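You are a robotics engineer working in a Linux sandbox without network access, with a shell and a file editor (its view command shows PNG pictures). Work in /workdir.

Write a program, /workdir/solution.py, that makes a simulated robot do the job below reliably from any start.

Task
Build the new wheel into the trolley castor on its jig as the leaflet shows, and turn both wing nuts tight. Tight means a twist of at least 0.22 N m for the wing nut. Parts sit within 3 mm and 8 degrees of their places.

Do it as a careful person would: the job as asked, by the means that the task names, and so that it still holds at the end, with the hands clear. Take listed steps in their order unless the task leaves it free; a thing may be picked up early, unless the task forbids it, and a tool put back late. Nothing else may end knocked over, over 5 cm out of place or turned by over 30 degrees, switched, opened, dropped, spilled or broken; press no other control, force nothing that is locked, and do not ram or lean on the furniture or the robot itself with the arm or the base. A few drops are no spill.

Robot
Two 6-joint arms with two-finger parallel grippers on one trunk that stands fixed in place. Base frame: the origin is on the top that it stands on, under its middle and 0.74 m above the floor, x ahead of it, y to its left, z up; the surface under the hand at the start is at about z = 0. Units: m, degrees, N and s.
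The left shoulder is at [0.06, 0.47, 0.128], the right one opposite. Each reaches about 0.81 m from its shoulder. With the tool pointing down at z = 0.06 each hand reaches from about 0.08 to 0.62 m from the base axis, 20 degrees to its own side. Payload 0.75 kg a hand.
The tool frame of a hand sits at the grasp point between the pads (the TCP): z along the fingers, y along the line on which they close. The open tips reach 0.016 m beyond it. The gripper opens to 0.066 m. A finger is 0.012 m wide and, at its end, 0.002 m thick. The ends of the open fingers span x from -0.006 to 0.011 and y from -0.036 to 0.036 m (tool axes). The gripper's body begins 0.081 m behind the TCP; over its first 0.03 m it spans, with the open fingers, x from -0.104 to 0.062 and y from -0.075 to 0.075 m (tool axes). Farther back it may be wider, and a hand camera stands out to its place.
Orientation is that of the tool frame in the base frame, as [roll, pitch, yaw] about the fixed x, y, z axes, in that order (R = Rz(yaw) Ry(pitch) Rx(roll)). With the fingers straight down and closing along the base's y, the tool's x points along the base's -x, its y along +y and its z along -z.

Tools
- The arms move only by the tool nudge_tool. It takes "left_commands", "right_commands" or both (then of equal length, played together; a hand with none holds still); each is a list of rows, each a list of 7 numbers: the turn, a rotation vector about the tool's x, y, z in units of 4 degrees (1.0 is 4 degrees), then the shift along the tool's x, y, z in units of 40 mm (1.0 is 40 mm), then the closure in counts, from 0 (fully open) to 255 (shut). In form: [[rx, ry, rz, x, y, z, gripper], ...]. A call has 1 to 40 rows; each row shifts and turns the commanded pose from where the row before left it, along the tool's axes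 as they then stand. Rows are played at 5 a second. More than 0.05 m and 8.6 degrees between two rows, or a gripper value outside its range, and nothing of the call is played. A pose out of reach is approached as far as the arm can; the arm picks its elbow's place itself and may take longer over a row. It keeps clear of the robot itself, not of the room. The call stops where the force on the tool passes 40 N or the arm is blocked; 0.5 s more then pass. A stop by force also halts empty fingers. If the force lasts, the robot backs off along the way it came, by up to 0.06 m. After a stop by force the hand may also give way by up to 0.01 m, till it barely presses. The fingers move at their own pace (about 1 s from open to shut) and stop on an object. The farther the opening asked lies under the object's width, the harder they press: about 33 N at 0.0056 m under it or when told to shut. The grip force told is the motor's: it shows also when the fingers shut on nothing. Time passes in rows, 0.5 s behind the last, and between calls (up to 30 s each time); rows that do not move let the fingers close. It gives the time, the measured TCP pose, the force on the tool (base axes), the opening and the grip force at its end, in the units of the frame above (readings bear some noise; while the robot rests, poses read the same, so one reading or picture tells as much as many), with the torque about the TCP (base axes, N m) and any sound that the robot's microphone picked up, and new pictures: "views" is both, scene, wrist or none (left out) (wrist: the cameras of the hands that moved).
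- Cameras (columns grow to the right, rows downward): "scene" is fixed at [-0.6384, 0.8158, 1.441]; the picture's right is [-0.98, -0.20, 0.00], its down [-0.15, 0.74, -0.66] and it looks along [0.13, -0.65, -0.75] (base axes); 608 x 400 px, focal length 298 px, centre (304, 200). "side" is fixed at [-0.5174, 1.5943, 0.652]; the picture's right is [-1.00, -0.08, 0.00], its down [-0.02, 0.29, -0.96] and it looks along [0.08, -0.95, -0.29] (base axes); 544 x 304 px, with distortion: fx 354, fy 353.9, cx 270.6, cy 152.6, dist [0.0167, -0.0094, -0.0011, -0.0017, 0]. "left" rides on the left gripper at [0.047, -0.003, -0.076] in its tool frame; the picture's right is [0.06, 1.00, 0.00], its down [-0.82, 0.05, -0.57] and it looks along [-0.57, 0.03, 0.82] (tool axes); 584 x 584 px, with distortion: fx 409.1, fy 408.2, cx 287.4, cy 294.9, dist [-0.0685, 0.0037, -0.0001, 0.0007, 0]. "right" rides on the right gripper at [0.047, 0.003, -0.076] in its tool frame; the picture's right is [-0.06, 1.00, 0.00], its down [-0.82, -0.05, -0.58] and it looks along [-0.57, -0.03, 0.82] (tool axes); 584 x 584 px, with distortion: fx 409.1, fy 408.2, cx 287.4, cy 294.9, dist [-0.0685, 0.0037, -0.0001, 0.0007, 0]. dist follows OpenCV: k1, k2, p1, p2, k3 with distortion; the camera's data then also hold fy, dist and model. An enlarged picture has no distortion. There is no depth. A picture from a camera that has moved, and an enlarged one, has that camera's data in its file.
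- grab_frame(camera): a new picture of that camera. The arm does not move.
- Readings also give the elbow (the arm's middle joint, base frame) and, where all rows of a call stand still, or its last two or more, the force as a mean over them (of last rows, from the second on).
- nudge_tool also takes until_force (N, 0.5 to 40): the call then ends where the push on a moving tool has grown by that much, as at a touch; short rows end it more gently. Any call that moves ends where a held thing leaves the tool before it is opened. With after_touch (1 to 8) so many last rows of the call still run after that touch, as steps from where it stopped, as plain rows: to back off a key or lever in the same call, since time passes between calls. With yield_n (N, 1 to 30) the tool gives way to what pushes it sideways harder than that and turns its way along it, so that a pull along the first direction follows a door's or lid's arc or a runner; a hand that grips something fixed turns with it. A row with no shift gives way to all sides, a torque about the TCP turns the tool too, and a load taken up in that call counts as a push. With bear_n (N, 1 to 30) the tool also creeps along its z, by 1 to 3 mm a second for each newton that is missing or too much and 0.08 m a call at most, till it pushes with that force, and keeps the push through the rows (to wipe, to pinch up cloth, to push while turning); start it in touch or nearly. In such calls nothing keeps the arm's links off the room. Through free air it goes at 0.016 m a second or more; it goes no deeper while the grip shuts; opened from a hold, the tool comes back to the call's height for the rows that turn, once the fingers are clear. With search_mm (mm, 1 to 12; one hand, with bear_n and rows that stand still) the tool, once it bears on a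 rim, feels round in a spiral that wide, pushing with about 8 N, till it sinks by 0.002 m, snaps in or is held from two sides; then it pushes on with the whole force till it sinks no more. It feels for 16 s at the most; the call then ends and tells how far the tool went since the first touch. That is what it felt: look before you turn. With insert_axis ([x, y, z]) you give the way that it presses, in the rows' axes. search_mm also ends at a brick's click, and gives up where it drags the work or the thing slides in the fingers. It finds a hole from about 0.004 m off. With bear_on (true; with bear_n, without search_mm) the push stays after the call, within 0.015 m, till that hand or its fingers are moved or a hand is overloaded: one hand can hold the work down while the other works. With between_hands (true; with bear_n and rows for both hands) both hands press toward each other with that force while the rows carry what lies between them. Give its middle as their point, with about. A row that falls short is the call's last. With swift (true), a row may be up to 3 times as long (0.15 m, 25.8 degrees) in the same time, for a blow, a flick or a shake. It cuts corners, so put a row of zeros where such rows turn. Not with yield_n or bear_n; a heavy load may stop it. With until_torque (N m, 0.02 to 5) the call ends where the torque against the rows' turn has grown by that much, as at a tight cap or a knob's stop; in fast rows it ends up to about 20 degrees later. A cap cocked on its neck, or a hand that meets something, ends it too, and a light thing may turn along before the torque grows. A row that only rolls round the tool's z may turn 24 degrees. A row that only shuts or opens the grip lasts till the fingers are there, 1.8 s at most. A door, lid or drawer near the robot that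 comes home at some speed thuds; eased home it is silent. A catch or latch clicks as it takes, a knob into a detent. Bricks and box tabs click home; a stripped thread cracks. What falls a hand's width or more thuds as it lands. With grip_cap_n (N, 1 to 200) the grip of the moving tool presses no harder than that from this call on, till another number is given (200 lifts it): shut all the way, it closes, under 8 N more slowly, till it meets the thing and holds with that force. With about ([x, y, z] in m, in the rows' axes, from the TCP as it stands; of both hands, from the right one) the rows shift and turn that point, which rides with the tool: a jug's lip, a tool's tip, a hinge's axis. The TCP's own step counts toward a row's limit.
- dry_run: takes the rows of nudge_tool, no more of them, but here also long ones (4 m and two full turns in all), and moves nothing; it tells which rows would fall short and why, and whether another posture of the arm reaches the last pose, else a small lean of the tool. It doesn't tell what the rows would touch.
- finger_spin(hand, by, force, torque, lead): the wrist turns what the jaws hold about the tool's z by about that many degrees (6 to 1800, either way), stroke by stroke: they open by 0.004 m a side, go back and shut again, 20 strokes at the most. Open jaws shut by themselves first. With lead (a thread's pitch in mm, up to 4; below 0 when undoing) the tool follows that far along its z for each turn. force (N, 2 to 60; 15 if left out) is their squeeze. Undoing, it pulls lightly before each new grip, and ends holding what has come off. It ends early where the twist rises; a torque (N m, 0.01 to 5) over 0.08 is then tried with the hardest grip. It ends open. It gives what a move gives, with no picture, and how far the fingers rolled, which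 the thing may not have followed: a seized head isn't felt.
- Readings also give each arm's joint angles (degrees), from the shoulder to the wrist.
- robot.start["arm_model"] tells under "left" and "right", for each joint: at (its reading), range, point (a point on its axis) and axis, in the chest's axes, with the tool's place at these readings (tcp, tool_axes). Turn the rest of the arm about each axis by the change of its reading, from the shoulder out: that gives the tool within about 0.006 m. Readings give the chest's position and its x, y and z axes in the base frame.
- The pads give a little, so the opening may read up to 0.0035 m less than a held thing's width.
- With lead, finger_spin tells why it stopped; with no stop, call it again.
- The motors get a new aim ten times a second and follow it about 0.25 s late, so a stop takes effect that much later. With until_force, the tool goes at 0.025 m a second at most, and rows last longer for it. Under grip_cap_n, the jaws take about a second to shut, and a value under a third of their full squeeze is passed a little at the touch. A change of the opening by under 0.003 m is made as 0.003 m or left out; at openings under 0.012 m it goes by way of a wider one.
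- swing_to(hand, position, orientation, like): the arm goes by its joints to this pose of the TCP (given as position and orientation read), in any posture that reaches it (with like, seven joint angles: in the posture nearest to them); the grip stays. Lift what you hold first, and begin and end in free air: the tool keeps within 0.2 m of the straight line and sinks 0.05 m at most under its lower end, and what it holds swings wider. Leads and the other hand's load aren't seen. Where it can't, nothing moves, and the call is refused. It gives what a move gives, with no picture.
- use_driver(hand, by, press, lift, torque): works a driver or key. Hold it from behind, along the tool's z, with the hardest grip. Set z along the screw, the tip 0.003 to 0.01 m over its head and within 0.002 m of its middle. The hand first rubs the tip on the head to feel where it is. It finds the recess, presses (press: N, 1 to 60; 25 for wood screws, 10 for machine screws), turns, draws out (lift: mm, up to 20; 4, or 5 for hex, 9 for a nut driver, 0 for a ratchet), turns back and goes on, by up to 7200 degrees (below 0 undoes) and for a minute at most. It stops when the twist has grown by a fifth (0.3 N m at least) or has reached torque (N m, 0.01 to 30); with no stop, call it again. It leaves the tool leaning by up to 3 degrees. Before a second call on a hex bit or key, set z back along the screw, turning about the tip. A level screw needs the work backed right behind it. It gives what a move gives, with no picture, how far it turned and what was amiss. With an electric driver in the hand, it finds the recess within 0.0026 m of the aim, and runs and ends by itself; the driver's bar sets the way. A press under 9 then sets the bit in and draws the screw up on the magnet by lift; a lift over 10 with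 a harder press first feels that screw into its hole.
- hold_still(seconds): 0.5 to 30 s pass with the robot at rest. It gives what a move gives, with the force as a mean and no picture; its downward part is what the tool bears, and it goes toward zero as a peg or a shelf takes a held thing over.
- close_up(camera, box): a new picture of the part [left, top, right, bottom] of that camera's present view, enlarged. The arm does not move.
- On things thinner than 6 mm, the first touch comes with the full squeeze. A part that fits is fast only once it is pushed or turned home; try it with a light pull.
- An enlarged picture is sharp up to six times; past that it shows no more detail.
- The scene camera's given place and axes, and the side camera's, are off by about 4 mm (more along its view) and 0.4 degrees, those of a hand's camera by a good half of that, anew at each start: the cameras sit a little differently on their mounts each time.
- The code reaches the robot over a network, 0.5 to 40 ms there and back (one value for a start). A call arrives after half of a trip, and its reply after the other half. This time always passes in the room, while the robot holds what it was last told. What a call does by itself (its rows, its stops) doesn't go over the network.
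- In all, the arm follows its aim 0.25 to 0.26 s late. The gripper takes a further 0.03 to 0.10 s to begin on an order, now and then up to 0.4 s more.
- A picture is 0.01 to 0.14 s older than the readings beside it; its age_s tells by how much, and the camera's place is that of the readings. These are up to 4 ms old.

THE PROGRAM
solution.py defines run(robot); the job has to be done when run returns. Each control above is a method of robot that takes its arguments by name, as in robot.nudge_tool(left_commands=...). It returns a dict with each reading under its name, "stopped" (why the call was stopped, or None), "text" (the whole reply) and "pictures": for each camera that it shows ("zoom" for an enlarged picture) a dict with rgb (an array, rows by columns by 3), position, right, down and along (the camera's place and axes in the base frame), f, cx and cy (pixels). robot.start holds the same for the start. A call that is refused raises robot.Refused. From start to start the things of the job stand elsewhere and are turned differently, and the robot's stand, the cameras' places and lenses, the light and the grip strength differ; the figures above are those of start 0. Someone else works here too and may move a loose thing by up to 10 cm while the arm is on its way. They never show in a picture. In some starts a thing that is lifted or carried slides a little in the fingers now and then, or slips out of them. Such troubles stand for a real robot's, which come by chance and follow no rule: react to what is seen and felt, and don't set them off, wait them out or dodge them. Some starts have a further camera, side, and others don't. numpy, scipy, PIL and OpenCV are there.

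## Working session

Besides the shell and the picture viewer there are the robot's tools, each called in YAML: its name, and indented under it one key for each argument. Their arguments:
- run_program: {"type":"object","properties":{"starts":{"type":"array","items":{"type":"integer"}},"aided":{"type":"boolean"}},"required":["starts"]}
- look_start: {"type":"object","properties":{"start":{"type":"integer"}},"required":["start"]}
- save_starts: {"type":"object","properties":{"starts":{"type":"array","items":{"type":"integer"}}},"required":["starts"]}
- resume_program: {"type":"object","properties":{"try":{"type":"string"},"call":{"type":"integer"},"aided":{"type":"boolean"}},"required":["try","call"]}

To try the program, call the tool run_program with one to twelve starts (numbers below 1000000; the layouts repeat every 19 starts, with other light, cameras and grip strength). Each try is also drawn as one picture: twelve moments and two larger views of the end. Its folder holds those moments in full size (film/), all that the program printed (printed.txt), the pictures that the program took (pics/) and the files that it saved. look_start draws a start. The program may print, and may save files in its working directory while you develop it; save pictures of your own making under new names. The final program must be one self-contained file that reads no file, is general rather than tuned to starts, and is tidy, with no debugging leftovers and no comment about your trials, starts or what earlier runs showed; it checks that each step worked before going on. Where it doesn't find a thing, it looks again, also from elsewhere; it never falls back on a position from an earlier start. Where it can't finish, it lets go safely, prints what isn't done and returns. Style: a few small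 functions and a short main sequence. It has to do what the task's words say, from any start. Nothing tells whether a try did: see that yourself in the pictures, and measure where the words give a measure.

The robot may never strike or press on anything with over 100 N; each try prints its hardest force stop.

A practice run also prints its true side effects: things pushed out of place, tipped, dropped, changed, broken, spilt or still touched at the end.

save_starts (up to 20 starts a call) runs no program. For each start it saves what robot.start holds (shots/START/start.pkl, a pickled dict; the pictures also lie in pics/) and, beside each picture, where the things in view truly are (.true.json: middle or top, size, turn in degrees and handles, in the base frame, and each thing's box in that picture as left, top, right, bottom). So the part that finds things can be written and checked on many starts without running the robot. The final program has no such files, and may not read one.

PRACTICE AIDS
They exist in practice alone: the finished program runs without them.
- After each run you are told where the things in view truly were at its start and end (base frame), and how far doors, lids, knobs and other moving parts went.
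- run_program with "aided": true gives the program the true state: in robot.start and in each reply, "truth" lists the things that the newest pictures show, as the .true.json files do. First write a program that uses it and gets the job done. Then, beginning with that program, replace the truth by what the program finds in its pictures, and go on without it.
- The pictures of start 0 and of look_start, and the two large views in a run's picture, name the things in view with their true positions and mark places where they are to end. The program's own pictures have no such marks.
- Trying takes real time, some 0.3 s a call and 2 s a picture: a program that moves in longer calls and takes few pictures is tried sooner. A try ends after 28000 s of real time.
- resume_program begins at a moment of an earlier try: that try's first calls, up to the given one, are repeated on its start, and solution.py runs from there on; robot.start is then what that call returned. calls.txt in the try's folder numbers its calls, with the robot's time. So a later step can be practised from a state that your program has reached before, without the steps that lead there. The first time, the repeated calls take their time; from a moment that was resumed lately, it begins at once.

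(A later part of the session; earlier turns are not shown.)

```bash
cd /workdir && cat src/50_calib.py src/60_find.py
```

```text
# ---------------------------------------------------------------- getting one's bearings

SAFE = 0.135        # the height of the tool on its ways


def hand_axes(yaw, pitch=0.0, roll=0.0):
    """Fingers down, with the camera looking toward `yaw`; a positive pitch makes it look steeper."""
    return about(UP, yaw) @ about(Y, pitch) @ about(X, roll) @ DOWN


def viewpoint(arm, point, distance, axes, slant=23.0):
    """The tool's pose from which its camera sees a point at a distance, `slant` off the fingers' line."""
    return Pose(axes, point - axes @ (arm.mount.t + distance * about(Y, -slant)[:, 2]))


def outward(arm, point):
    return heading(point - arm.shoulder)


def lifted(arm, pose, height):
    """The pose at a height or above it, drawn in toward the shoulder as far as that takes."""
    inward = unit((arm.shoulder - pose.t) * [1, 1, 0])
    for step in range(0, 60, 4):
        above = pose.moved(UP * max(height - pose.t[2], 0) + inward * step * MM)
        if arm.posture(above) is not None:
            break
    return above


def go(arm, pose, pace=30 * MM):
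    if not arm.glide(pose, pace):
        raise Trouble(f"the {arm.name} arm was {arm.reply['stopped']}")


def rise(arm, height, pace=30 * MM):
    """Lift the hand straight up. After pressing, the first move may only take the load off."""
    here = arm.tool
    for _ in range(3):
        if arm.tool.t[2] < height - 7 * MM:
            go(arm, lifted(arm, here, height), pace)


def travel(arm, pose):
    """Go to a pose over the top of everything."""
    way = arm.tool.step_to(pose)
    if norm(way[:2]) > 12 * MM or norm(way[3:]) > 0.2:
        rise(arm, SAFE)
        if pose.t[2] < SAFE:
            go(arm, lifted(arm, pose, SAFE))
    go(arm, pose)


def park(arm):
    place = np.array([0.22, arm.side * 0.40, 0.19])
    travel(arm, Pose(hand_axes(0, 10), place))


def hide_built(view, jig, built):
    for kind, pose in built:
        view.hide(kind.hull(jig @ pose), 2 * MM)


def sight_jig(arm, guess=None, built=()):
    """The jig's pose as this arm's camera sees it now, or None."""
    view = arm.look()
    free, rough, best = view.free, jig_guess(view), None
    guesses = [guess] if guess else []
    if rough:
        yaws = [yaw for yaw in (rough.yaw, rough.yaw + 180) if not built or abs(wrap(yaw - guess.yaw)) < 90]
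        guesses += [flat_pose(rough.t, yaw) for yaw in yaws]
    for pose in guesses:
        view.free = free.copy()
        hide_built(view, pose, built)
        pose = fit_jig([view], pose)
        if pose.seen > (60 if built else 90) and pose.support > (best.support if best else 0.72):
            best = pose
        if best and best.support > 0.85:
            break
    return best


def adjust(arms, sightings, jig):
    """Fit the joints' offsets, the cameras' mounts and the jig's place to all sightings of the jig."""
    doubt = np.r_[np.radians([1.5, 1, 1, 4, 2, 3]), [0.25 * MM] * 3, np.radians([0.2] * 3)]

    def unpack(values):
        bodies = {}
        for arm, own in zip(arms, values[3:].reshape(-1, 12) * doubt):
            bodies[arm] = own[:6], Pose(t=PAD + own[6:9]) @ Pose(turn(own[9:])) @ Pose(t=-PAD) @ arm.first_mount
        return flat_pose(jig.t * [1, 1, 0] + [values[0] * MM, values[1] * MM, 0], jig.yaw + values[2]), bodies

    def misses(values):
        place, bodies = unpack(values)
        rows = [values[3:]]
        for arm, angles, seen, weight in sightings:
            offsets, mount = bodies[arm]
            rows.append(weight @ place.step_to(arm.chain(angles + offsets)[0] @ mount @ seen))
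        return np.concatenate(rows)

    values = least_squares(misses, np.zeros(3 + 12 * len(arms))).x
    jig, bodies = unpack(least_squares(misses, values, loss="soft_l1", f_scale=2).x)
    for arm in arms:
        arm.offsets, arm.mount = bodies[arm]
    return jig


def get_bearings(arms):
    """Find the jig, and learn from several views of it where each arm truly is."""
    noise = np.diag(np.r_[[0.25 * MM] * 3, np.radians([0.08] * 3)] ** 2)
    sightings, jig = [], None

    def add_sighting(arm, guess):
        pose = sight_jig(arm, guess)
        if pose is None:
            return guess
        spread = np.linalg.inv(pose.information + np.eye(6)) + noise
        weight = np.linalg.cholesky(np.linalg.inv(spread)).T
        sightings.append((arm, arm.angles, (arm.tool @ arm.mount).inverse() @ pose, weight))
        return adjust(arms, sightings, guess or pose)

    for arm in arms:
        park(arm)
        if not arm.find_mount():
            travel(arm, arm.tool.moved([0.08, 0, 0]))
            arm.find_mount()
        arm.first_mount = arm.mount
    for arm in arms:
        for y in (0.03, 0.14, -0.06):
            if jig is None:
                spot = np.array([0.24, arm.side * y, 0.02])
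                pose = viewpoint(arm, spot, 0.30, hand_axes(outward(arm, spot)), 27)
                if arm.posture(pose) is not None:
                    travel(arm, pose)
                    jig = add_sighting(arm, None)
        for yaw, pitch, roll in ((0, 0, 0), (-60, 5, 0), (0, 0, 15), (60, 5, 0), (130, 5, 0), (0, 0, -15), (0, -10, 0)):
            if jig is not None:
                spot = jig([0, 0, 0.02])
                axes = hand_axes(outward(arm, spot) - arm.side * yaw, pitch, roll)
                pose = viewpoint(arm, spot, 0.235, axes)
                inward = unit((arm.shoulder - spot) * [1, 1, 0])
                options = [pose.moved(inward * step) for step in (0, 0.03, 0.06)]
                for pose in [pose for pose in options if arm.posture(pose) is not None][:1]:
                    travel(arm, pose)
                    jig = add_sighting(arm, jig)
        park(arm)
    if jig is None:
        raise Trouble("the jig was not found")
    return jig


# ---------------------------------------------------------------- finding parts

CELL = 4 * MM
TABLE = plan_grid(np.array([0.2, 0.0, 0.0]), 0.68, CELL)[110:240]
BODY = np.array([(x, side * y, z) for side in (-1, 1)       # the hand's outermost points, in the tool frame
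                 for x, y, z in ((25, 75, -80), (-25, 75, -80), (-102, 22, -93), (-114, 22, -116), (62, 10, -72), (22, 30, -30))]) * MM


class Bench:
    """The arms, and what they know of the table."""

    def __init__(self, robot):
        self.robot = robot
        self.arms = [Arm(robot, "left"), Arm(robot, "right")]
        self.jig = None
        self.built = []         # the parts on the jig, with their poses in its frame
        self.busy = None        # the arm that is not parked
        self.left = None        # where the part of the present step was left lying
        self.attempt = 0        # how often the present step has been begun anew
        self.forget()

    def forget(self):
        self.views = []         # wide pictures of the table
        self.room = np.zeros(TABLE.shape[:2], np.float32)       # how far bare table extends round each cell

    def remember(self, view):
        warmth, green = (np.abs(cv2.GaussianBlur(colour, (0, 0), 2)) for colour in (view.warmth, view.green))
        bare = view.sample((warmth < 0.075) * (green < 0.06) * view.free, view.pixels(TABLE))
        self.room = cv2.distanceTransform(bare | (self.room > 0), cv2.DIST_L2, 5) * CELL
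        self.views.append(view)

    def room_at(self, point):
        cell = np.round((point - TABLE[0, 0])[:2] / CELL).astype(int)
        return self.room[tuple(np.clip(cell, 0, np.array(self.room.shape) - 1))]

    def use(self, arm):
        if self.busy not in (None, arm):
            park(self.busy)
        self.busy = arm

    def pin(self, x, z=TIP):
        return self.jig((x * MM, 0, z * MM))

    def arm_for(self, point, goal=None):
        """The arm nearest to a point, or of those that reach it the one nearest to a goal."""
        able = [arm for arm in self.arms if arm.distance(point) < 0.555 and goal is not None]
        return min(able, key=lambda arm: arm.distance(goal)) if able else min(self.arms, key=lambda arm: arm.distance(point))


def elbow_room(arm, pose):
    """How far the hand's body stays from the axes of the trunk and of its own shoulder."""
    return min(np.linalg.norm((pose(BODY) - column)[:, :2], axis=1).min() for column in (0 * UP, arm.shoulder))


def clears_robot(arm, pose):
    """Whether the robot lets the arm come down to a pose, with a little to spare."""
    if elbow_room(arm, pose) > 0.15:
        return True
    column = min((0 * UP, arm.shoulder), key=lambda column: norm(column - pose.t))
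    pose = pose.moved(6 * MM * unit((column - pose.t) * [1, 1, 0]))
    start, above, there = (arm.posture(step) for step in (lifted(arm, arm.tool, SAFE), lifted(arm, pose, SAFE), pose))
    if above is None or there is None:
        return False
    rows = arm.rows([arm.angles, *np.linspace(arm.angles if start is None else start, above, 5), there])
    return "meet" not in arm.robot.dry_run(**{f"{arm.name}_commands": rows})["text"]


def awkwardness(bench, arm, pose):
    """The cost of a pose: for a wound-up wrist, and for the hand's body near robot, leaflet, jig or boards."""
    angles, body, room = arm.posture(pose), pose(BODY), elbow_room(arm, pose)
    if angles is None or room < 0.05 or body[:, 2].min() < 8 * MM:
        return np.inf
    leaflet = max((body[:, 0] - 0.4 * body[:, 2] - np.maximum(np.abs(body[:, 1]) - 0.4, 0)).max() - 0.33, 0)
    jig = np.all(np.abs(bench.jig.inverse()(body)) < [0.12, 0.06, 0.09], axis=1).sum()
    boards = sum(point[2] < 24 * MM and bench.room_at(point) < 12 * MM for point in body)
    return 0.15 * angles[5] ** 2 + 0.3 * angles[3] ** 2 + 60 * leaflet + 60 * max(0.1 - room, 0) + 2 * (jig + boards)


def easiest(bench, arm, poses, cost=lambda pose: 0):
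    """The pose of least cost, or None where none is in reach."""
    costs = [awkwardness(bench, arm, pose) + cost(pose) for pose in poses]
    return next((poses[i] for i in np.argsort(costs) if np.isfinite(costs[i]) and clears_robot(arm, poses[i])), None)


def survey(bench, near):
    """Take wide pictures of the table, the nearest to a point first."""
    aside = 0.03 * (bench.attempt > 0) * about(UP, 137 * bench.attempt) @ X
    spots = [aside + (x, side * y, 0.01) for side in (1, -1)
             for x, y in ((0.27, 0.26), (0.33, 0.39), (0.34, 0.15), (0.15, 0.15), (0.14, 0.31), (0.30, 0.04),
                          (0.17, 0.03), (0.05, 0.22), (0.30, 0.54))]
    for spot in [near] + sorted((spot for spot in spots if norm(spot - near) > 0.04), key=lambda spot: norm(spot - near)):
        arm = bench.arm_for(spot)
        pose = viewpoint(arm, spot * [1, 1, 0], 0.3, hand_axes(outward(arm, spot), 12), 20)
        if arm.posture(pose) is not None:
            bench.use(arm)
            if not arm.holding:
                arm.spread(OPENING)
            travel(arm, pose)
            view = arm.look()
            bench.remember(view)
            note("survey", view=view, spot=spot)  # dev
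            yield view


def on_leaflet(view, point, radius):
    """Whether what lies round a point at the table's back has not the colour of table or wood."""
    ring = point + np.vstack([circle(radius / MM + gap, 0, count=24)[:, :3] for gap in (8, 16, 24)]) * MM
    ring = ring[view.shows(ring)]
    return point[0] > 0.34 and (len(ring) < 12 or np.mean(view.sample(view.warmth, view.pixels(ring)[:, None]) > -0.1) < 0.5)


def candidates(bench, view, kind):
    """The middles of what may be loose parts of a kind in a wide picture, each with its merit."""
    hide_built(view, bench.jig, bench.built)
    points = [point for point in blobs(view, kind, bench.jig) if not on_leaflet(view, point, kind.radius)
              and point[0] > -0.06 and norm(point) > 0.07 and min(arm.distance(point) for arm in bench.arms) > 0.11]
    poses = [recognise(view, kind, point, 0.3 * kind.radius + 5 * MM) for point in points]
    found = [(pose.support * (0.53 if kind is WASHER and pose.tilt > 20 else 1), pose(kind.middle))
             for pose in poses if pose and pose.seen > 20]
    return [(support, point) for support, point in found if support > 0.44]


def inspect(bench, arm, kind, point, aside):
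    """Look closely at where a part's middle may be, with the hand turned about `aside` from its present way.

    Returns the arm, its picture and the part's pose, or None.
    """
    bench.use(arm)
    height = kind.height / 2 + 48 * MM + 0.7 * kind.radius
    turns = [hand_axes(outward(arm, point) - arm.side * yaw, pitch) for yaw in range(10, 360, 30) for pitch in (0, 20)]
    pose = easiest(bench, arm, [Pose(R, point - height * R[:, 2]) for R in turns],
                   lambda pose: abs(abs(wrap(pose.yaw - arm.tool.yaw)) - aside) / 100 + (180 - pose.tilt) / 5)
    if pose is None:
        return None
    arm.spread(OPENING)
    travel(arm, pose)
    view = arm.look_closely(point, 2 * kind.radius + 55 * MM)
    hide_built(view, bench.jig, bench.built)
    sample("inspect", view, kind, point=point)  # dev
    part = identify(view, kind, point)
    note("inspect", view=view, kind=kind, pose=part)  # dev
    return part and (arm, view, part)


def find(bench, kind, near, goal):
    """Find a loose part: where it was left, in the pictures at hand, then in new ones, beginning near a point.

    What a new picture shows at a place that was inspected in vain gets a second look, from another side.
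    """
    tried = []
    pool = [found for view in bench.views for found in candidates(bench, view, kind)]
    pool += [] if bench.left is None else [(2, bench.left)] * 2
    for looks, view in enumerate(chain([None], survey(bench, near))):
        pool = sorted(pool + (candidates(bench, view, kind) if view else []), key=lambda found: found[0])
        while pool and pool[-1][0] > 0.59 - 0.05 * looks:
            support, point = pool.pop()
            before = sum(norm((point - other)[:2]) < 8 * MM for other in tried)
            if before < (2 if support > 0.55 else 1):
                tried.append(point)
                found = inspect(bench, bench.arm_for(point, goal), kind, point, 75 * before)
                if found:
                    return found
    bench.left = None
    raise Trouble(f"no {kind.name} was found")


def free_spot(bench, arms, room):
    """A place of bare table within easy reach of the given arms."""
    near = np.array([0.18, 0.0, 0.0]) if len(arms) > 1 else np.array([0.12, 0.18 * arms[0].side, 0.0])
    reaches = np.array([np.linalg.norm((TABLE - arm.shoulder)[..., :2], axis=2) for arm in arms])
    usable = (reaches.max(0) < (0.545 if len(arms) > 1 else 0.47)) & (reaches.min(0) > 0.26) & (np.abs(TABLE[..., 0] - 0.19) < 0.15)
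    usable &= np.linalg.norm(TABLE, axis=2) > 0.11
    strain = 0.5 * np.maximum(reaches.max(0) - 0.42, 0) + 0.05 * np.linalg.norm(TABLE - near, axis=2)
    strain += (len(arms) == 1) * np.maximum(0.2 - np.linalg.norm(TABLE, axis=2), 0)
    for looks, _ in enumerate(chain([None], survey(bench, near))):
        wanted = room + max(30 - 10 * looks, 0) * MM
        worth = np.where(usable & (bench.room > wanted), np.minimum(bench.room, room + 50 * MM) - strain, -np.inf)
        if np.isfinite(worth.max()):
            note("spot", at=TABLE.reshape(-1, 3)[worth.argmax()], room=float(bench.room.ravel()[worth.argmax()]))  # dev
            return TABLE.reshape(-1, 3)[worth.argmax()]
    raise Trouble("no free place on the table was found")
```

```bash
cd /workdir && cat src/70_handle.py src/72_fit.py
```

```text
# ---------------------------------------------------------------- taking and setting down

GAP = 4 * MM            # between a part and each finger before they shut
LEANS = (38.0, -47.0)   # how far the hand can pitch close to the table


def is_toppled(kind, part):
    """Whether a part has to be set upright first."""
    return part.tilt > (25 if kind in (WASHER, BEARING) else 45)


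def by_hub(kind, axes):
    """Whether fingers that stand so to a nut close on its hub, not on its wings."""
    return kind is NUT and abs(axes[0, 1]) < 0.8


def in_hand(kind, axes):
    """The pose in the tool frame of a part that is gripped with the tool's axes standing so to its own."""
    ends = np.array([0.5 * MM if kind is NUT else 3 * MM, 0, FINGER_END])
    if by_hub(kind, axes):
        return Pose(axes, UP * 4 * MM - axes @ (ends + 2.5 * MM * X)).inverse()
    return Pose(axes, UP * kind.hold - axes @ ends).inverse()


def righting_grips(kind, part, share):
    """Grips on a toppled part with the hand leaning toward its top, so that a lean the other way rights it."""
    waist, pad = part(UP * (12.3 * MM if kind is NUT else kind.height / 2)), np.array([2.5, 0, 13.0]) * MM
    leans = LEANS if kind is NUT else (26, 26)
    turns = [hand_axes(heading(part.axis) + yaw, share * lean) for yaw, lean in zip((0, 180), leans)]
    if kind is NUT:
        turns = [align(R[:, 1], part.R[:, 0] * np.sign(part.R[:, 0] @ R[:, 1])) @ R for R in turns]
    return [Pose(R, waist - R @ pad).inverse() @ part for R in turns]


def makeshift_grips(kind, part):
    """Sets of grips that serve to right a part or to move it to a better place; the best set comes first."""
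    if is_toppled(kind, part):
        return [righting_grips(kind, part, share) for share in (1, 0.75, 0.5, 0, -0.5)]
    ways = [kind.yaws] + [(0, 20, 160, 180, 200, 340), (40, 140, 220, 320)] * (kind is NUT)
    return [[in_hand(kind, hand_axes(yaw, pitch)) for yaw in yaws for pitch in {lean, -lean}]
            for lean in (0, 15, 30) for yaws in ways]


def clutter(view, kind, part):
    """A cost of tool poses, for edges in the picture where the fingers would come down."""
    view.hide(kind.hull(part), 1.5 * MM)
    tone = cv2.GaussianBlur(view.tone, (0, 0), 0.5 * MM * view.scale(part.t))
    slope = np.linalg.norm(np.dstack(np.gradient(tone, axis=(0, 1))), axis=2) * MM * view.scale(part.t)
    edges = (np.clip(slope / 0.05 - 0.4, 0, 1) * view.free).astype(np.float32)
    room = np.array([(x, side * (kind.width / MM / 2 + y), 15.7 - z)
                     for x in range(-5, 12, 2) for side in (-1, 1) for y in range(1, 12) for z in (0, 8)]) * MM
    return lambda pose: 12 * float(view.sample(edges, view.pixels(pose(room))[:, None]).mean())


def sighting_pose(kind, pose):
    """From a tool pose that holds a part on a pin's tip, the one from which the camera sees that tip."""
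    aside = {WHEEL: 0 * X, PLATE: 33 * MM * Y}.get(kind, (kind.radius + 6 * MM) * X)
    return pose.moved(12 * MM * UP - pose.R @ aside * [1, 1, 0])


def placing(bench, arm, kind, held, x, spare=0.0):
    """The best tool pose that holds a part at the height of the pins' tips with some reach to spare, or None."""
    def in_reach(pose):
        farther = pose.moved(spare * unit(pose.t - arm.shoulder))
        return all(arm.posture(step) is not None for step in (sighting_pose(kind, farther), farther.moved(22 * MM * UP)))

    yaws = (0,) if kind is PLATE else range(0, 360, 15)
    poses = [bench.jig @ flat_pose((x * MM, 0, TIP * MM), yaw) @ held.inverse() for yaw in yaws]
    return easiest(bench, arm, list(filter(in_reach, poses)),
                   lambda pose: 3 * (kind is not NUT) * (pose.R[:, 1] @ bench.jig.R[:, 0]) ** 4)


def choose_grip(bench, arm, view, kind, part, x):
    """How a part is to lie in the hand, and whether it can go straight to its pin like that."""
    cost, spare = clutter(view, kind, part), (7 + 4 * bench.attempt) * MM
    for pitch in () if is_toppled(kind, part) else (0,) if kind is NUT else (0, -8, 8):
        grips = [in_hand(kind, hand_axes(yaw, pitch)) for yaw in kind.yaws]
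        groups = [[held] for held in grips] if kind is PLATE else [grips]
        grips = [held for group in groups if placing(bench, arm, kind, group[0], x, spare) for held in group]
        pose = easiest(bench, arm, [part @ held.inverse() for held in grips], cost)
        if pose:
            return pose.inverse() @ part, True
    for grips in makeshift_grips(kind, part):
        poses = [part @ held.inverse() for held in grips]
        pose = easiest(bench, arm, [pose for pose in poses if arm.posture(pose.moved(25 * MM * UP)) is not None], cost)
        if pose:
            return pose.inverse() @ part, False
    raise Trouble(f"the {kind.name} is out of reach")


def follow_up(view, kind, pose, slack):
    """The pose of a part that is thought to lie within `slack` of a pose, or None."""
    sample("follow", view, kind, pose=pose)  # dev
    part = home_in(view, kind, pose, slack)
    good = merit(part) > 0.55
    if np.degrees(norm(np.cross(part.axis, pose.axis))) < 2.5:
        level = Pose(align(part.axis, pose.axis) @ part.R, part.t)
        part = refine(view, kind, level.moved(part(UP * kind.height) - level(UP * kind.height)), 0.3, (1, 1, 1, 0.05, 0.05, 3))
    note("free", view=view, kind=kind, pose=part)  # dev
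    return part if good else None


def let_go(arm, kind, height):
    """Open the fingers a little and lift the hand to a height."""
    arm.ease()
    arm.grip(max(kind.width, arm.opening) + 2 * GAP)
    note("opened", force=arm.force, z=arm.tool.t[2])  # dev
    rise(arm, height, 12 * MM)


def take(bench, arm, kind, part, held):
    """Pick a part up. Returns its pose in the tool frame."""
    clear = max(kind.height - kind.hold, 4 * MM) + 6 * MM
    bench.use(arm)
    arm.spread(kind.width + 2 * GAP + 4 * MM * is_toppled(kind, part))
    travel(arm, (part @ held.inverse()).moved((clear + 8 * MM) * UP))
    before = part  # dev
    part = follow_up(arm.look_closely(part(kind.middle), 2 * kind.radius + 25 * MM), kind, part, 5 * MM)
    if part is None:
        raise Trouble(f"the {kind.name} is no longer where it was")
    note("again", shift=before.step_to(part), support=part.support)  # dev
    pose = part @ held.inverse()
    arm.glide(arm.raised(pose, PAD, clear + 3 * MM))
    arm.settle(pose, across=0.8 * MM, stride=3.5 * MM, patience=2)
    arm.ease()
    least = 14 * MM if by_hub(kind, held.R.T) else kind.width - 4.5 * MM
    held = arm.tool.inverse() @ part
    held.t[1] -= held(UP * kind.hold)[1]
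    arm.grip(0)
    note("gripped", opening=arm.opening, force=arm.reply[f"{arm.name}_grip_force"])  # dev
    for view in bench.views:
        view.hide(kind.hull(part), 4 * MM)
    gripped = least < arm.opening < kind.width + 1.5 * MM
    if not (gripped and arm.glide(arm.tool.moved(24 * MM * UP), 5 * MM)):
        let_go(arm, kind, pose.t[2] + 30 * MM)
        raise Trouble(f"the {kind.name} did not come up in the fingers")
    bench.left = None
    return held


def lowering(kind, held, spot, yaw):
    """The tool's pose that stands a held part on a spot, as upright as the hand's lean allows."""
    if held.axis[2] > 0 and kind not in (NUT, PLATE):
        held = held @ Pose(about(X, 180), UP * kind.height)
    R = about(UP, yaw) @ held.R.T
    excess = np.degrees(np.arccos(min(-R[2, 2], 1))) - abs(LEANS[int(R[2, 0] < 0)])
    R = about(unit(np.cross(R[:, 2], -UP)), max(excess, 0)) @ R
    ends = np.array([(-2 * MM, 0, FINGER_END), (8.4 * MM, 0, FINGER_END)])
    foot = circle(9 if kind is NUT else kind.width / MM / 2, 0)[:, :3] * MM
    foot = held(np.vstack([foot, foot + min(kind.height, 9 * MM) * UP]))
    return Pose(R, spot - R @ held.t * [1, 1, 0] - UP * ((np.vstack([ends, foot]) @ R[2]).min() + 2.5 * MM))


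def set_down(bench, arm, kind, held, spot):
    """Stand a held part on the table; one that may fall over again, so that it is then easy to take."""
    def cost(pose):
        part = pose @ held
        again = min(awkwardness(bench, arm, part @ grip.inverse()) for grip in righting_grips(kind, part, 1))
        return min(again, 6) if part.tilt > 25 else 0

    poses = [lowering(kind, held, spot, yaw) for yaw in range(0, 360, 15)]
    pose = easiest(bench, arm, [pose for pose in poses if arm.posture(pose.moved(0.03 * UP)) is not None], cost)
    if pose is None:
        raise Trouble(f"the {kind.name} cannot be set down")
    bench.use(arm)
    travel(arm, arm.raised(pose, held.t, 12 * MM))
    arm.settle(pose, held.t, guided=np.inf, stride=2 * MM, patience=2)
    let_go(arm, kind, pose.t[2] + 35 * MM)


def fetch(bench, kind, x, near):
    """Get a part upright into a hand that reaches its pin. Returns that arm and the part's pose in its hand."""
    fitter = bench.arm_for(bench.pin(x))
    for _ in range(6):
        arm, view, part = find(bench, kind, near, bench.pin(x))
        bench.left = part(kind.middle)
        if part.tilt < 2.5:
            part = flat_pose(part.t, part.yaw)
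        held, ready = choose_grip(bench, arm, view, kind, part, x)
        note("grip", arm=arm.name, ready=ready, lean=180 - held.tilt)  # dev
        if ready:
            return arm, take(bench, arm, kind, part, held)
        if is_toppled(kind, part):
            spot = free_spot(bench, [arm], 0.05)
        else:
            spot = free_spot(bench, [arm] if arm is fitter else [arm, fitter], kind.radius + 6 * MM)
        set_down(bench, arm, kind, take(bench, arm, kind, part, held), spot)
        near = bench.left = spot + kind.middle
    raise Trouble(f"the {kind.name} could not be got into the right grip")


# ---------------------------------------------------------------- putting parts on the pins

PUSH = 30.0         # N as read: the hardest steady push on a part


def tip_outline(eye):
    return np.vstack([circle(3, 0), flanks(3.87, -7, -1.5, eye)])


def sight_tip(bench, view, x):
    """Correct the jig's place by where a pin's tip is seen. Tells whether it was seen."""
    guess = Pose(bench.jig.R, bench.pin(x))
    pose = match(view, tip_outline, [guess], 6 * MM, 0.15 * MM)[0]
    pose = fit([view], tip_outline, pose, (0.5, 0.3, 0.2), (2, 2, 0.02, 0.02, 0.02, 0.02))
    note("tip", view=view, outline=tip_outline, pose=pose, shift=pose.t - guess.t)  # dev
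    seen = pose.seen > 14 and pose.support > (0.45 if norm(pose.t - guess.t) < 1.5 * MM else 0.6)
    if seen:
        bench.jig = bench.jig.moved(pose.t - guess.t)
    return seen


def aim(bench, arm, kind, held, x):
    """Look at a held part and at its pin in one picture. Returns the part's pose in the hand."""
    if kind is PLATE:
        x = min((AXLE, STUD), key=lambda x: norm(bench.pin(x) - (arm.tool @ arm.mount).t))
    tip, part = bench.pin(x), arm.tool @ held
    view = arm.look_closely((part.t + tip) / 2 if kind.radius < 0.02 else part.t, 2 * kind.radius + 38 * MM)
    part = follow_up(view, kind, part, 6 * MM)
    if part is None or not arm.holding:
        raise Trouble(f"the {kind.name} is not in the hand as it was")
    note("held", shift=held.step_to(arm.tool.inverse() @ part), support=part.support)  # dev
    if kind is not WHEEL:
        view.hide(kind.hull(part), 0.3 * MM)
    if (kind is not WHEEL or part(UP * kind.height)[2] < tip[2]) and not sight_tip(bench, view, x):
        raise Trouble("the pin was not seen")
    return arm.tool.inverse() @ part


def thread(bench, arm, kind, held, x, end):
    """Bring a held part's bore over its pin and down it, to the height `end` if it slides freely."""
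    def at(z):
        return bench.jig @ flat_pose((x * MM, 0, z * MM), yaw) @ held.inverse()

    pose = placing(bench, arm, kind, held, x)
    if pose is None:
        raise Trouble(f"the pin is out of reach with the {kind.name} held like this")
    yaw = (pose @ held).yaw - bench.jig.yaw
    for _ in range(4):
        travel(arm, sighting_pose(kind, at(TIP)))
        held = aim(bench, arm, kind, held, x)
        top = TIP
        if kind is WHEEL:
            arm.glide(at(TIP + 8))
            arm.settle(at(TIP + 4), held.t, across=1.2 * MM)
            arm.glide(at(end + 22), 4 * MM)
            held = aim(bench, arm, kind, held, x)
            top = end + 12
        arm.glide(arm.raised(at(top - 3), held.t, 14 * MM), 8 * MM)
        high = arm.settle(at(end), held.t, guided=(top - 1.5) * MM, stride=2 * MM, patience=4)
        if end + high / MM < top - (1.3 if kind is BEARING else 2.5) or not arm.holding:
            return
        rise(arm, at(TIP + 12).t[2], 8 * MM)
    raise Trouble(f"the {kind.name} did not go onto its pin")


def press(bench, arm, kind, x, seat, high):
    """Push a part down its pin with the finger ends. Returns how far over the top of its place they stop.

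    The push is kept straight, but where the part catches on the pin it is rocked to and fro.
    """
    def at(z):
        return Pose(start.R, bench.pin(x, seat) + UP * (kind.height + z) - start.R @ ends)

    ends, start = np.array([3 * MM, 0, FINGER_END]), arm.tool
    arm.spread(kind.rim)
    arm.glide(arm.raised(at(high), ends, 12 * MM), 6 * MM)
    left = high - 2 * MM + arm.settle(at(high - 2 * MM), ends, across=0.6 * MM, guided=at(high)(ends)[2], patience=2)
    stalls = 0
    for _ in range(60):
        load, before = arm.force[2], left
        rocking = (stalls > 0) * (6 + stalls / 2) * about(UP, 135 * stalls) @ X
        arm.bear(at(max(left - 4 * MM, -3.5 * MM)), min(load, PUSH) * UP + rocking if load > 12 else arm.force)
        left = arm.tool(ends)[2] - at(0)(ends)[2]
        stalled = before - left < 0.3 * MM
        stalls = stalls + (load > PUSH) if stalled else 0
        note("press", left=left, miss=arm.tool.step_to(at(left)), force=arm.force)  # dev
        if arm.reply["stopped"] or left < -2.5 * MM or stalled and left < MM or stalls > 8:
            break
    arm.ease()
    rise(arm, start.t[2], 8 * MM)
    note("risen", miss=arm.tool.step_to(at(left)), force=arm.force)  # dev
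    return left


def on_pin(bench, arm, kind, x, seat):
    """The pose in which a part is seen on its pin, or None."""
    arm.grip(OPENING)
    yaws = range(0, 180, 10) if kind is NUT else (0,)
    poses = [bench.jig @ flat_pose((x * MM, 0, z * MM), yaw) for z in np.arange(seat - 1, TIP + 2) for yaw in yaws]
    view = arm.look_closely(poses[len(poses) // 2](kind.middle), 2 * kind.radius + 40 * MM)
    for pin in (AXLE, STUD) if kind is not NUT else ():
        view.hide(bench.jig(np.vstack([circle(4, z, pin)[:, :3] for z in (seat + kind.height / MM, TIP)]) * MM), 0)
    sample("placed", view, kind, jig=bench.jig, x=x, seat=seat)  # dev
    step = kind.radius / 40
    best = match(view, kind.outline, poses, max(1.0 * MM, step), step)[:3] + poses[1:2]
    part = max((refine(view, kind, pose, 0.6, (0.5, 0.5, 3, 4, 4, 6)) for pose in best), key=merit)
    note("placed", view=view, kind=kind, pose=part, high=part.t[2] - seat * MM)  # dev
    return part if merit(part) > (0.45 if kind is NUT else 0.6) else None


def push_home(bench, arm, kind, x, seat):
    """See to it that a part on a pin sits right down on its seat. Tells whether it is there at all."""
    for _ in range(5):
        part = on_pin(bench, arm, kind, x, seat)
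        high = part.t[2] - seat * MM if part else (TIP - seat) * MM
        if high < 1.2 * MM:
            return True
        left = press(bench, arm, kind, x, seat, high)
        if left < 1.0 * MM:
            return bool(part) or left > -1.0 * MM
    raise Stuck(f"the {kind.name} does not go down to its seat")
```

```bash
cd /workdir && cat src/75_nut.py src/80_steps.py src/90_main.py
```

```text
# ---------------------------------------------------------------- turning the wing nuts

WRENCH = 22 * MM        # with this opening the fingers stand between the wings and push them round
CLEAR = 47 * MM         # with this one they pass outside the wings
WINGS = 80.5            # the height of the finger ends while they do
PITCH = 1.25 * MM
TIGHT = 0.7             # N m as read: well over what is asked, for friction shows in the reading


def roll(arm, angle, pace, **options):
    """Turn the wrist to an angle, by `pace` degrees a row. Tells whether nothing stopped it."""
    degrees = angle - arm.wrist
    count = int(abs(degrees) / pace) + 1
    for first in range(0, count, 40):
        arm.send([[0, 0, degrees / count / 4, 0, 0, 0, arm.closure]] * min(count - first, 40), **options)
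        if arm.reply["stopped"]:
            return False
    return True


def centre(arm, hub, tolerance):
    """Stand the open hand upright round the nut."""
    ends = FINGER_END * UP
    for _ in range(4):
        miss = hub - arm.tool(ends)
        note("centre", miss=miss)  # dev
        if norm(miss[:2]) < tolerance and abs(miss[2]) < 1.3 * tolerance:
            return
        R = align(arm.tool.axis, -UP) @ arm.tool.R
        pose = Pose(R, hub - R @ ends)
        if miss[2] > -MM or norm(miss) > 8 * MM:
            arm.glide(arm.raised(pose, ends, 6 * MM), 8 * MM)
        arm.settle(pose, ends, across=MM, stride=2 * MM)


def tighten(arm):
    """Go on turning in small steps while the twist rises. Tells whether the nut came tight."""
    twists = [0]
    while arm.wrist < 165 and (len(twists) < 8 or max(twists[-3:]) > 0.12):
        degrees = 2 if twists[-1] < TIGHT - 0.2 else 1
        arm.send([[0, 0, degrees / 4, 0, 0, 0, arm.closure], [0] * 6 + [arm.closure]])
        twists.append(arm.torque[2])
        note("tighten", wrist=arm.wrist, torque=arm.torque, force=arm.force)  # dev
        if twists[-1] > TIGHT:
            return True
    return False


def screw_down(bench, arm, x, seat):
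    """Turn a wing nut on a pin, stroke by stroke, till it is tight. Tells whether there is one."""
    tight = False
    for _ in range(10):
        nut = on_pin(bench, arm, NUT, x, seat) or on_pin(bench, arm, NUT, x, seat)
        if nut is None:
            return False
        high = nut.t[2] - seat * MM
        if tight and high < 3.5 * MM:
            return True
        hub = np.r_[nut.t[:2], WINGS * MM]
        centre(arm, hub, 1.5 * MM)
        gap = arm.wrist + heading(arm.tool.R.T @ nut.R[:, 0])
        for stroke in range(4):
            pace = 2 if arm.wrist > 160 or tight else 20 if high - stroke * PITCH / 2 > 2.5 * MM else 6
            arm.grip(CLEAR)
            roll(arm, wrap(gap + 78, 180) - 78, 20)
            centre(arm, hub, 2.3 * MM)
            arm.grip(WRENCH)
            tight = not roll(arm, 90, pace, until_torque=0.1) and tighten(arm)
            gap = arm.wrist - 42
            note("stroke", wrist=arm.wrist, torque=arm.torque, force=arm.force, miss=hub - arm.tool(FINGER_END * UP))  # dev
            roll(arm, arm.wrist - 25, 13)
            if tight:
                break
    raise Stuck("a wing nut does not come tight")


# ---------------------------------------------------------------- the job

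# The leaflet's steps: the part, its place along the jig, and the height of its seat (mm).
LEAFLET = [(GUARD, AXLE, 24), (BEARING, AXLE, 30), (SPACER, AXLE, 37), (WHEEL, AXLE, 30), (BEARING, AXLE, 49),
           (GUARD, AXLE, 56), (PLATE, (AXLE + STUD) / 2, 62.5), (WASHER, AXLE, 65), (WASHER, STUD, 66),
           (NUT, AXLE, 67), (NUT, STUD, 68)]


def finish(bench, arm, kind, x, seat):
    """Seat or tighten a part that is thought to be on its pin. Tells whether it is there."""
    return screw_down(bench, arm, x, seat) if kind is NUT else push_home(bench, arm, kind, x, seat)


def put_on(bench, arm, kind, held, x, seat):
    """Put a held part onto its pin and let go of it."""
    thread(bench, arm, kind, held, x, {WHEEL: seat, PLATE: seat, NUT: TIP - 8}.get(kind, TIP - 12))
    if kind is NUT:
        roll(arm, 130, 15, until_torque=0.15)
    else:
        let_go(arm, kind, (TIP + 30) * MM)


def empty_hands(bench, kind):
    """Set down what a hand still holds. Returns where, or else where that hand was."""
    for arm in bench.arms:
        if arm.holding:
            spot = free_spot(bench, [arm], kind.radius + 10 * MM)
            set_down(bench, arm, kind, in_hand(kind, hand_axes(0)), spot)
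            return spot
    return bench.busy.tool.t * [1, 1, 0]


def check_jig(bench):
    """Sight the jig anew, for it stands loose."""
    arm = bench.arm_for(bench.jig.t)
    bench.use(arm)
    arm.spread(OPENING)
    for yaw, distance in ((0, 0.26), (-50, 0.3), (50, 0.3)):
        pose = viewpoint(arm, bench.jig.t, distance, hand_axes(outward(arm, bench.jig.t) + yaw))
        travel(arm, lifted(arm, pose, SAFE))
        seen = sight_jig(arm, bench.jig, bench.built)
        note("jig", pose=seen, shift=seen and bench.jig.step_to(seen))  # dev
        if seen:
            if max(norm((seen((x * MM, 0, 0)) - bench.pin(x))[:2]) for x in (AXLE, STUD)) > 3 * MM or abs(wrap(seen.yaw - bench.jig.yaw)) > 1:
                bench.jig = flat_pose(seen.t * [1, 1, 0], seen.yaw)
            return


def is_on(bench, kind, x, seat):
    """Look whether a part that left the hand is on its pin, and if so finish with it."""
    arm = bench.arm_for(bench.pin(x))
    bench.use(arm)
    poses = [Pose(hand_axes(bench.jig.yaw + yaw), bench.pin(x, TIP + 35)) for yaw in (0, 180)]
    travel(arm, easiest(bench, arm, poses) or poses[0])
    return bool(on_pin(bench, arm, kind, x, seat)) and finish(bench, arm, kind, x, seat)


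def build_in(bench, kind, x, seat):
    """Do one step of the leaflet, beginning anew after a mishap."""
    near = np.array([0.14, -0.26, 0] if kind is NUT else [0.27, 0.26 if kind in (GUARD, BEARING, SPACER) else -0.26, 0])
    brought = False
    for bench.attempt in range(10):
        try:
            if bench.attempt:
                bench.forget()
                near = empty_hands(bench, kind)
            if brought or kind is NUT:
                check_jig(bench)
            if brought and is_on(bench, kind, x, seat):
                return
            brought = False
            arm, held = fetch(bench, kind, x, near)
            brought = True
            put_on(bench, arm, kind, held, x, seat)
            if finish(bench, arm, kind, x, seat):
                return
        except Trouble as trouble:
            print(f"Trying again: {trouble}")
            note("TROUBLE", why=str(trouble), at=bench.busy.tool.t)  # dev
    raise Stuck(f"the {kind.name} could not be built in")


def withdraw(bench, kind):
    """Let go safely and take the hands clear."""
    try:
        if bench.busy:
            empty_hands(bench, kind)
            park(bench.busy)
    except (Trouble, bench.robot.Refused) as trouble:
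        print(f"The hands could not be taken clear: {trouble}")


def run(robot):
    robot = Logged(robot)  # dev
    bench = Bench(robot)
    kind = LEAFLET[0][0]
    try:
        bench.jig = get_bearings(bench.arms)
        for kind, x, seat in LEAFLET:
            note("=====", kind=kind); checkpoint(bench, step=len(bench.built))  # dev
            build_in(bench, kind, x, seat)
            bench.built.append((kind, Pose(t=(x * MM, 0, seat * MM))))
        print("The castor is built and both wing nuts are tight.")
    except (Trouble, Stuck, robot.Refused) as trouble:
        print(f"Stopped: {trouble}. Not built in:", ", ".join(step[0].name for step in LEAFLET[len(bench.built):]))
    withdraw(bench, kind)
```

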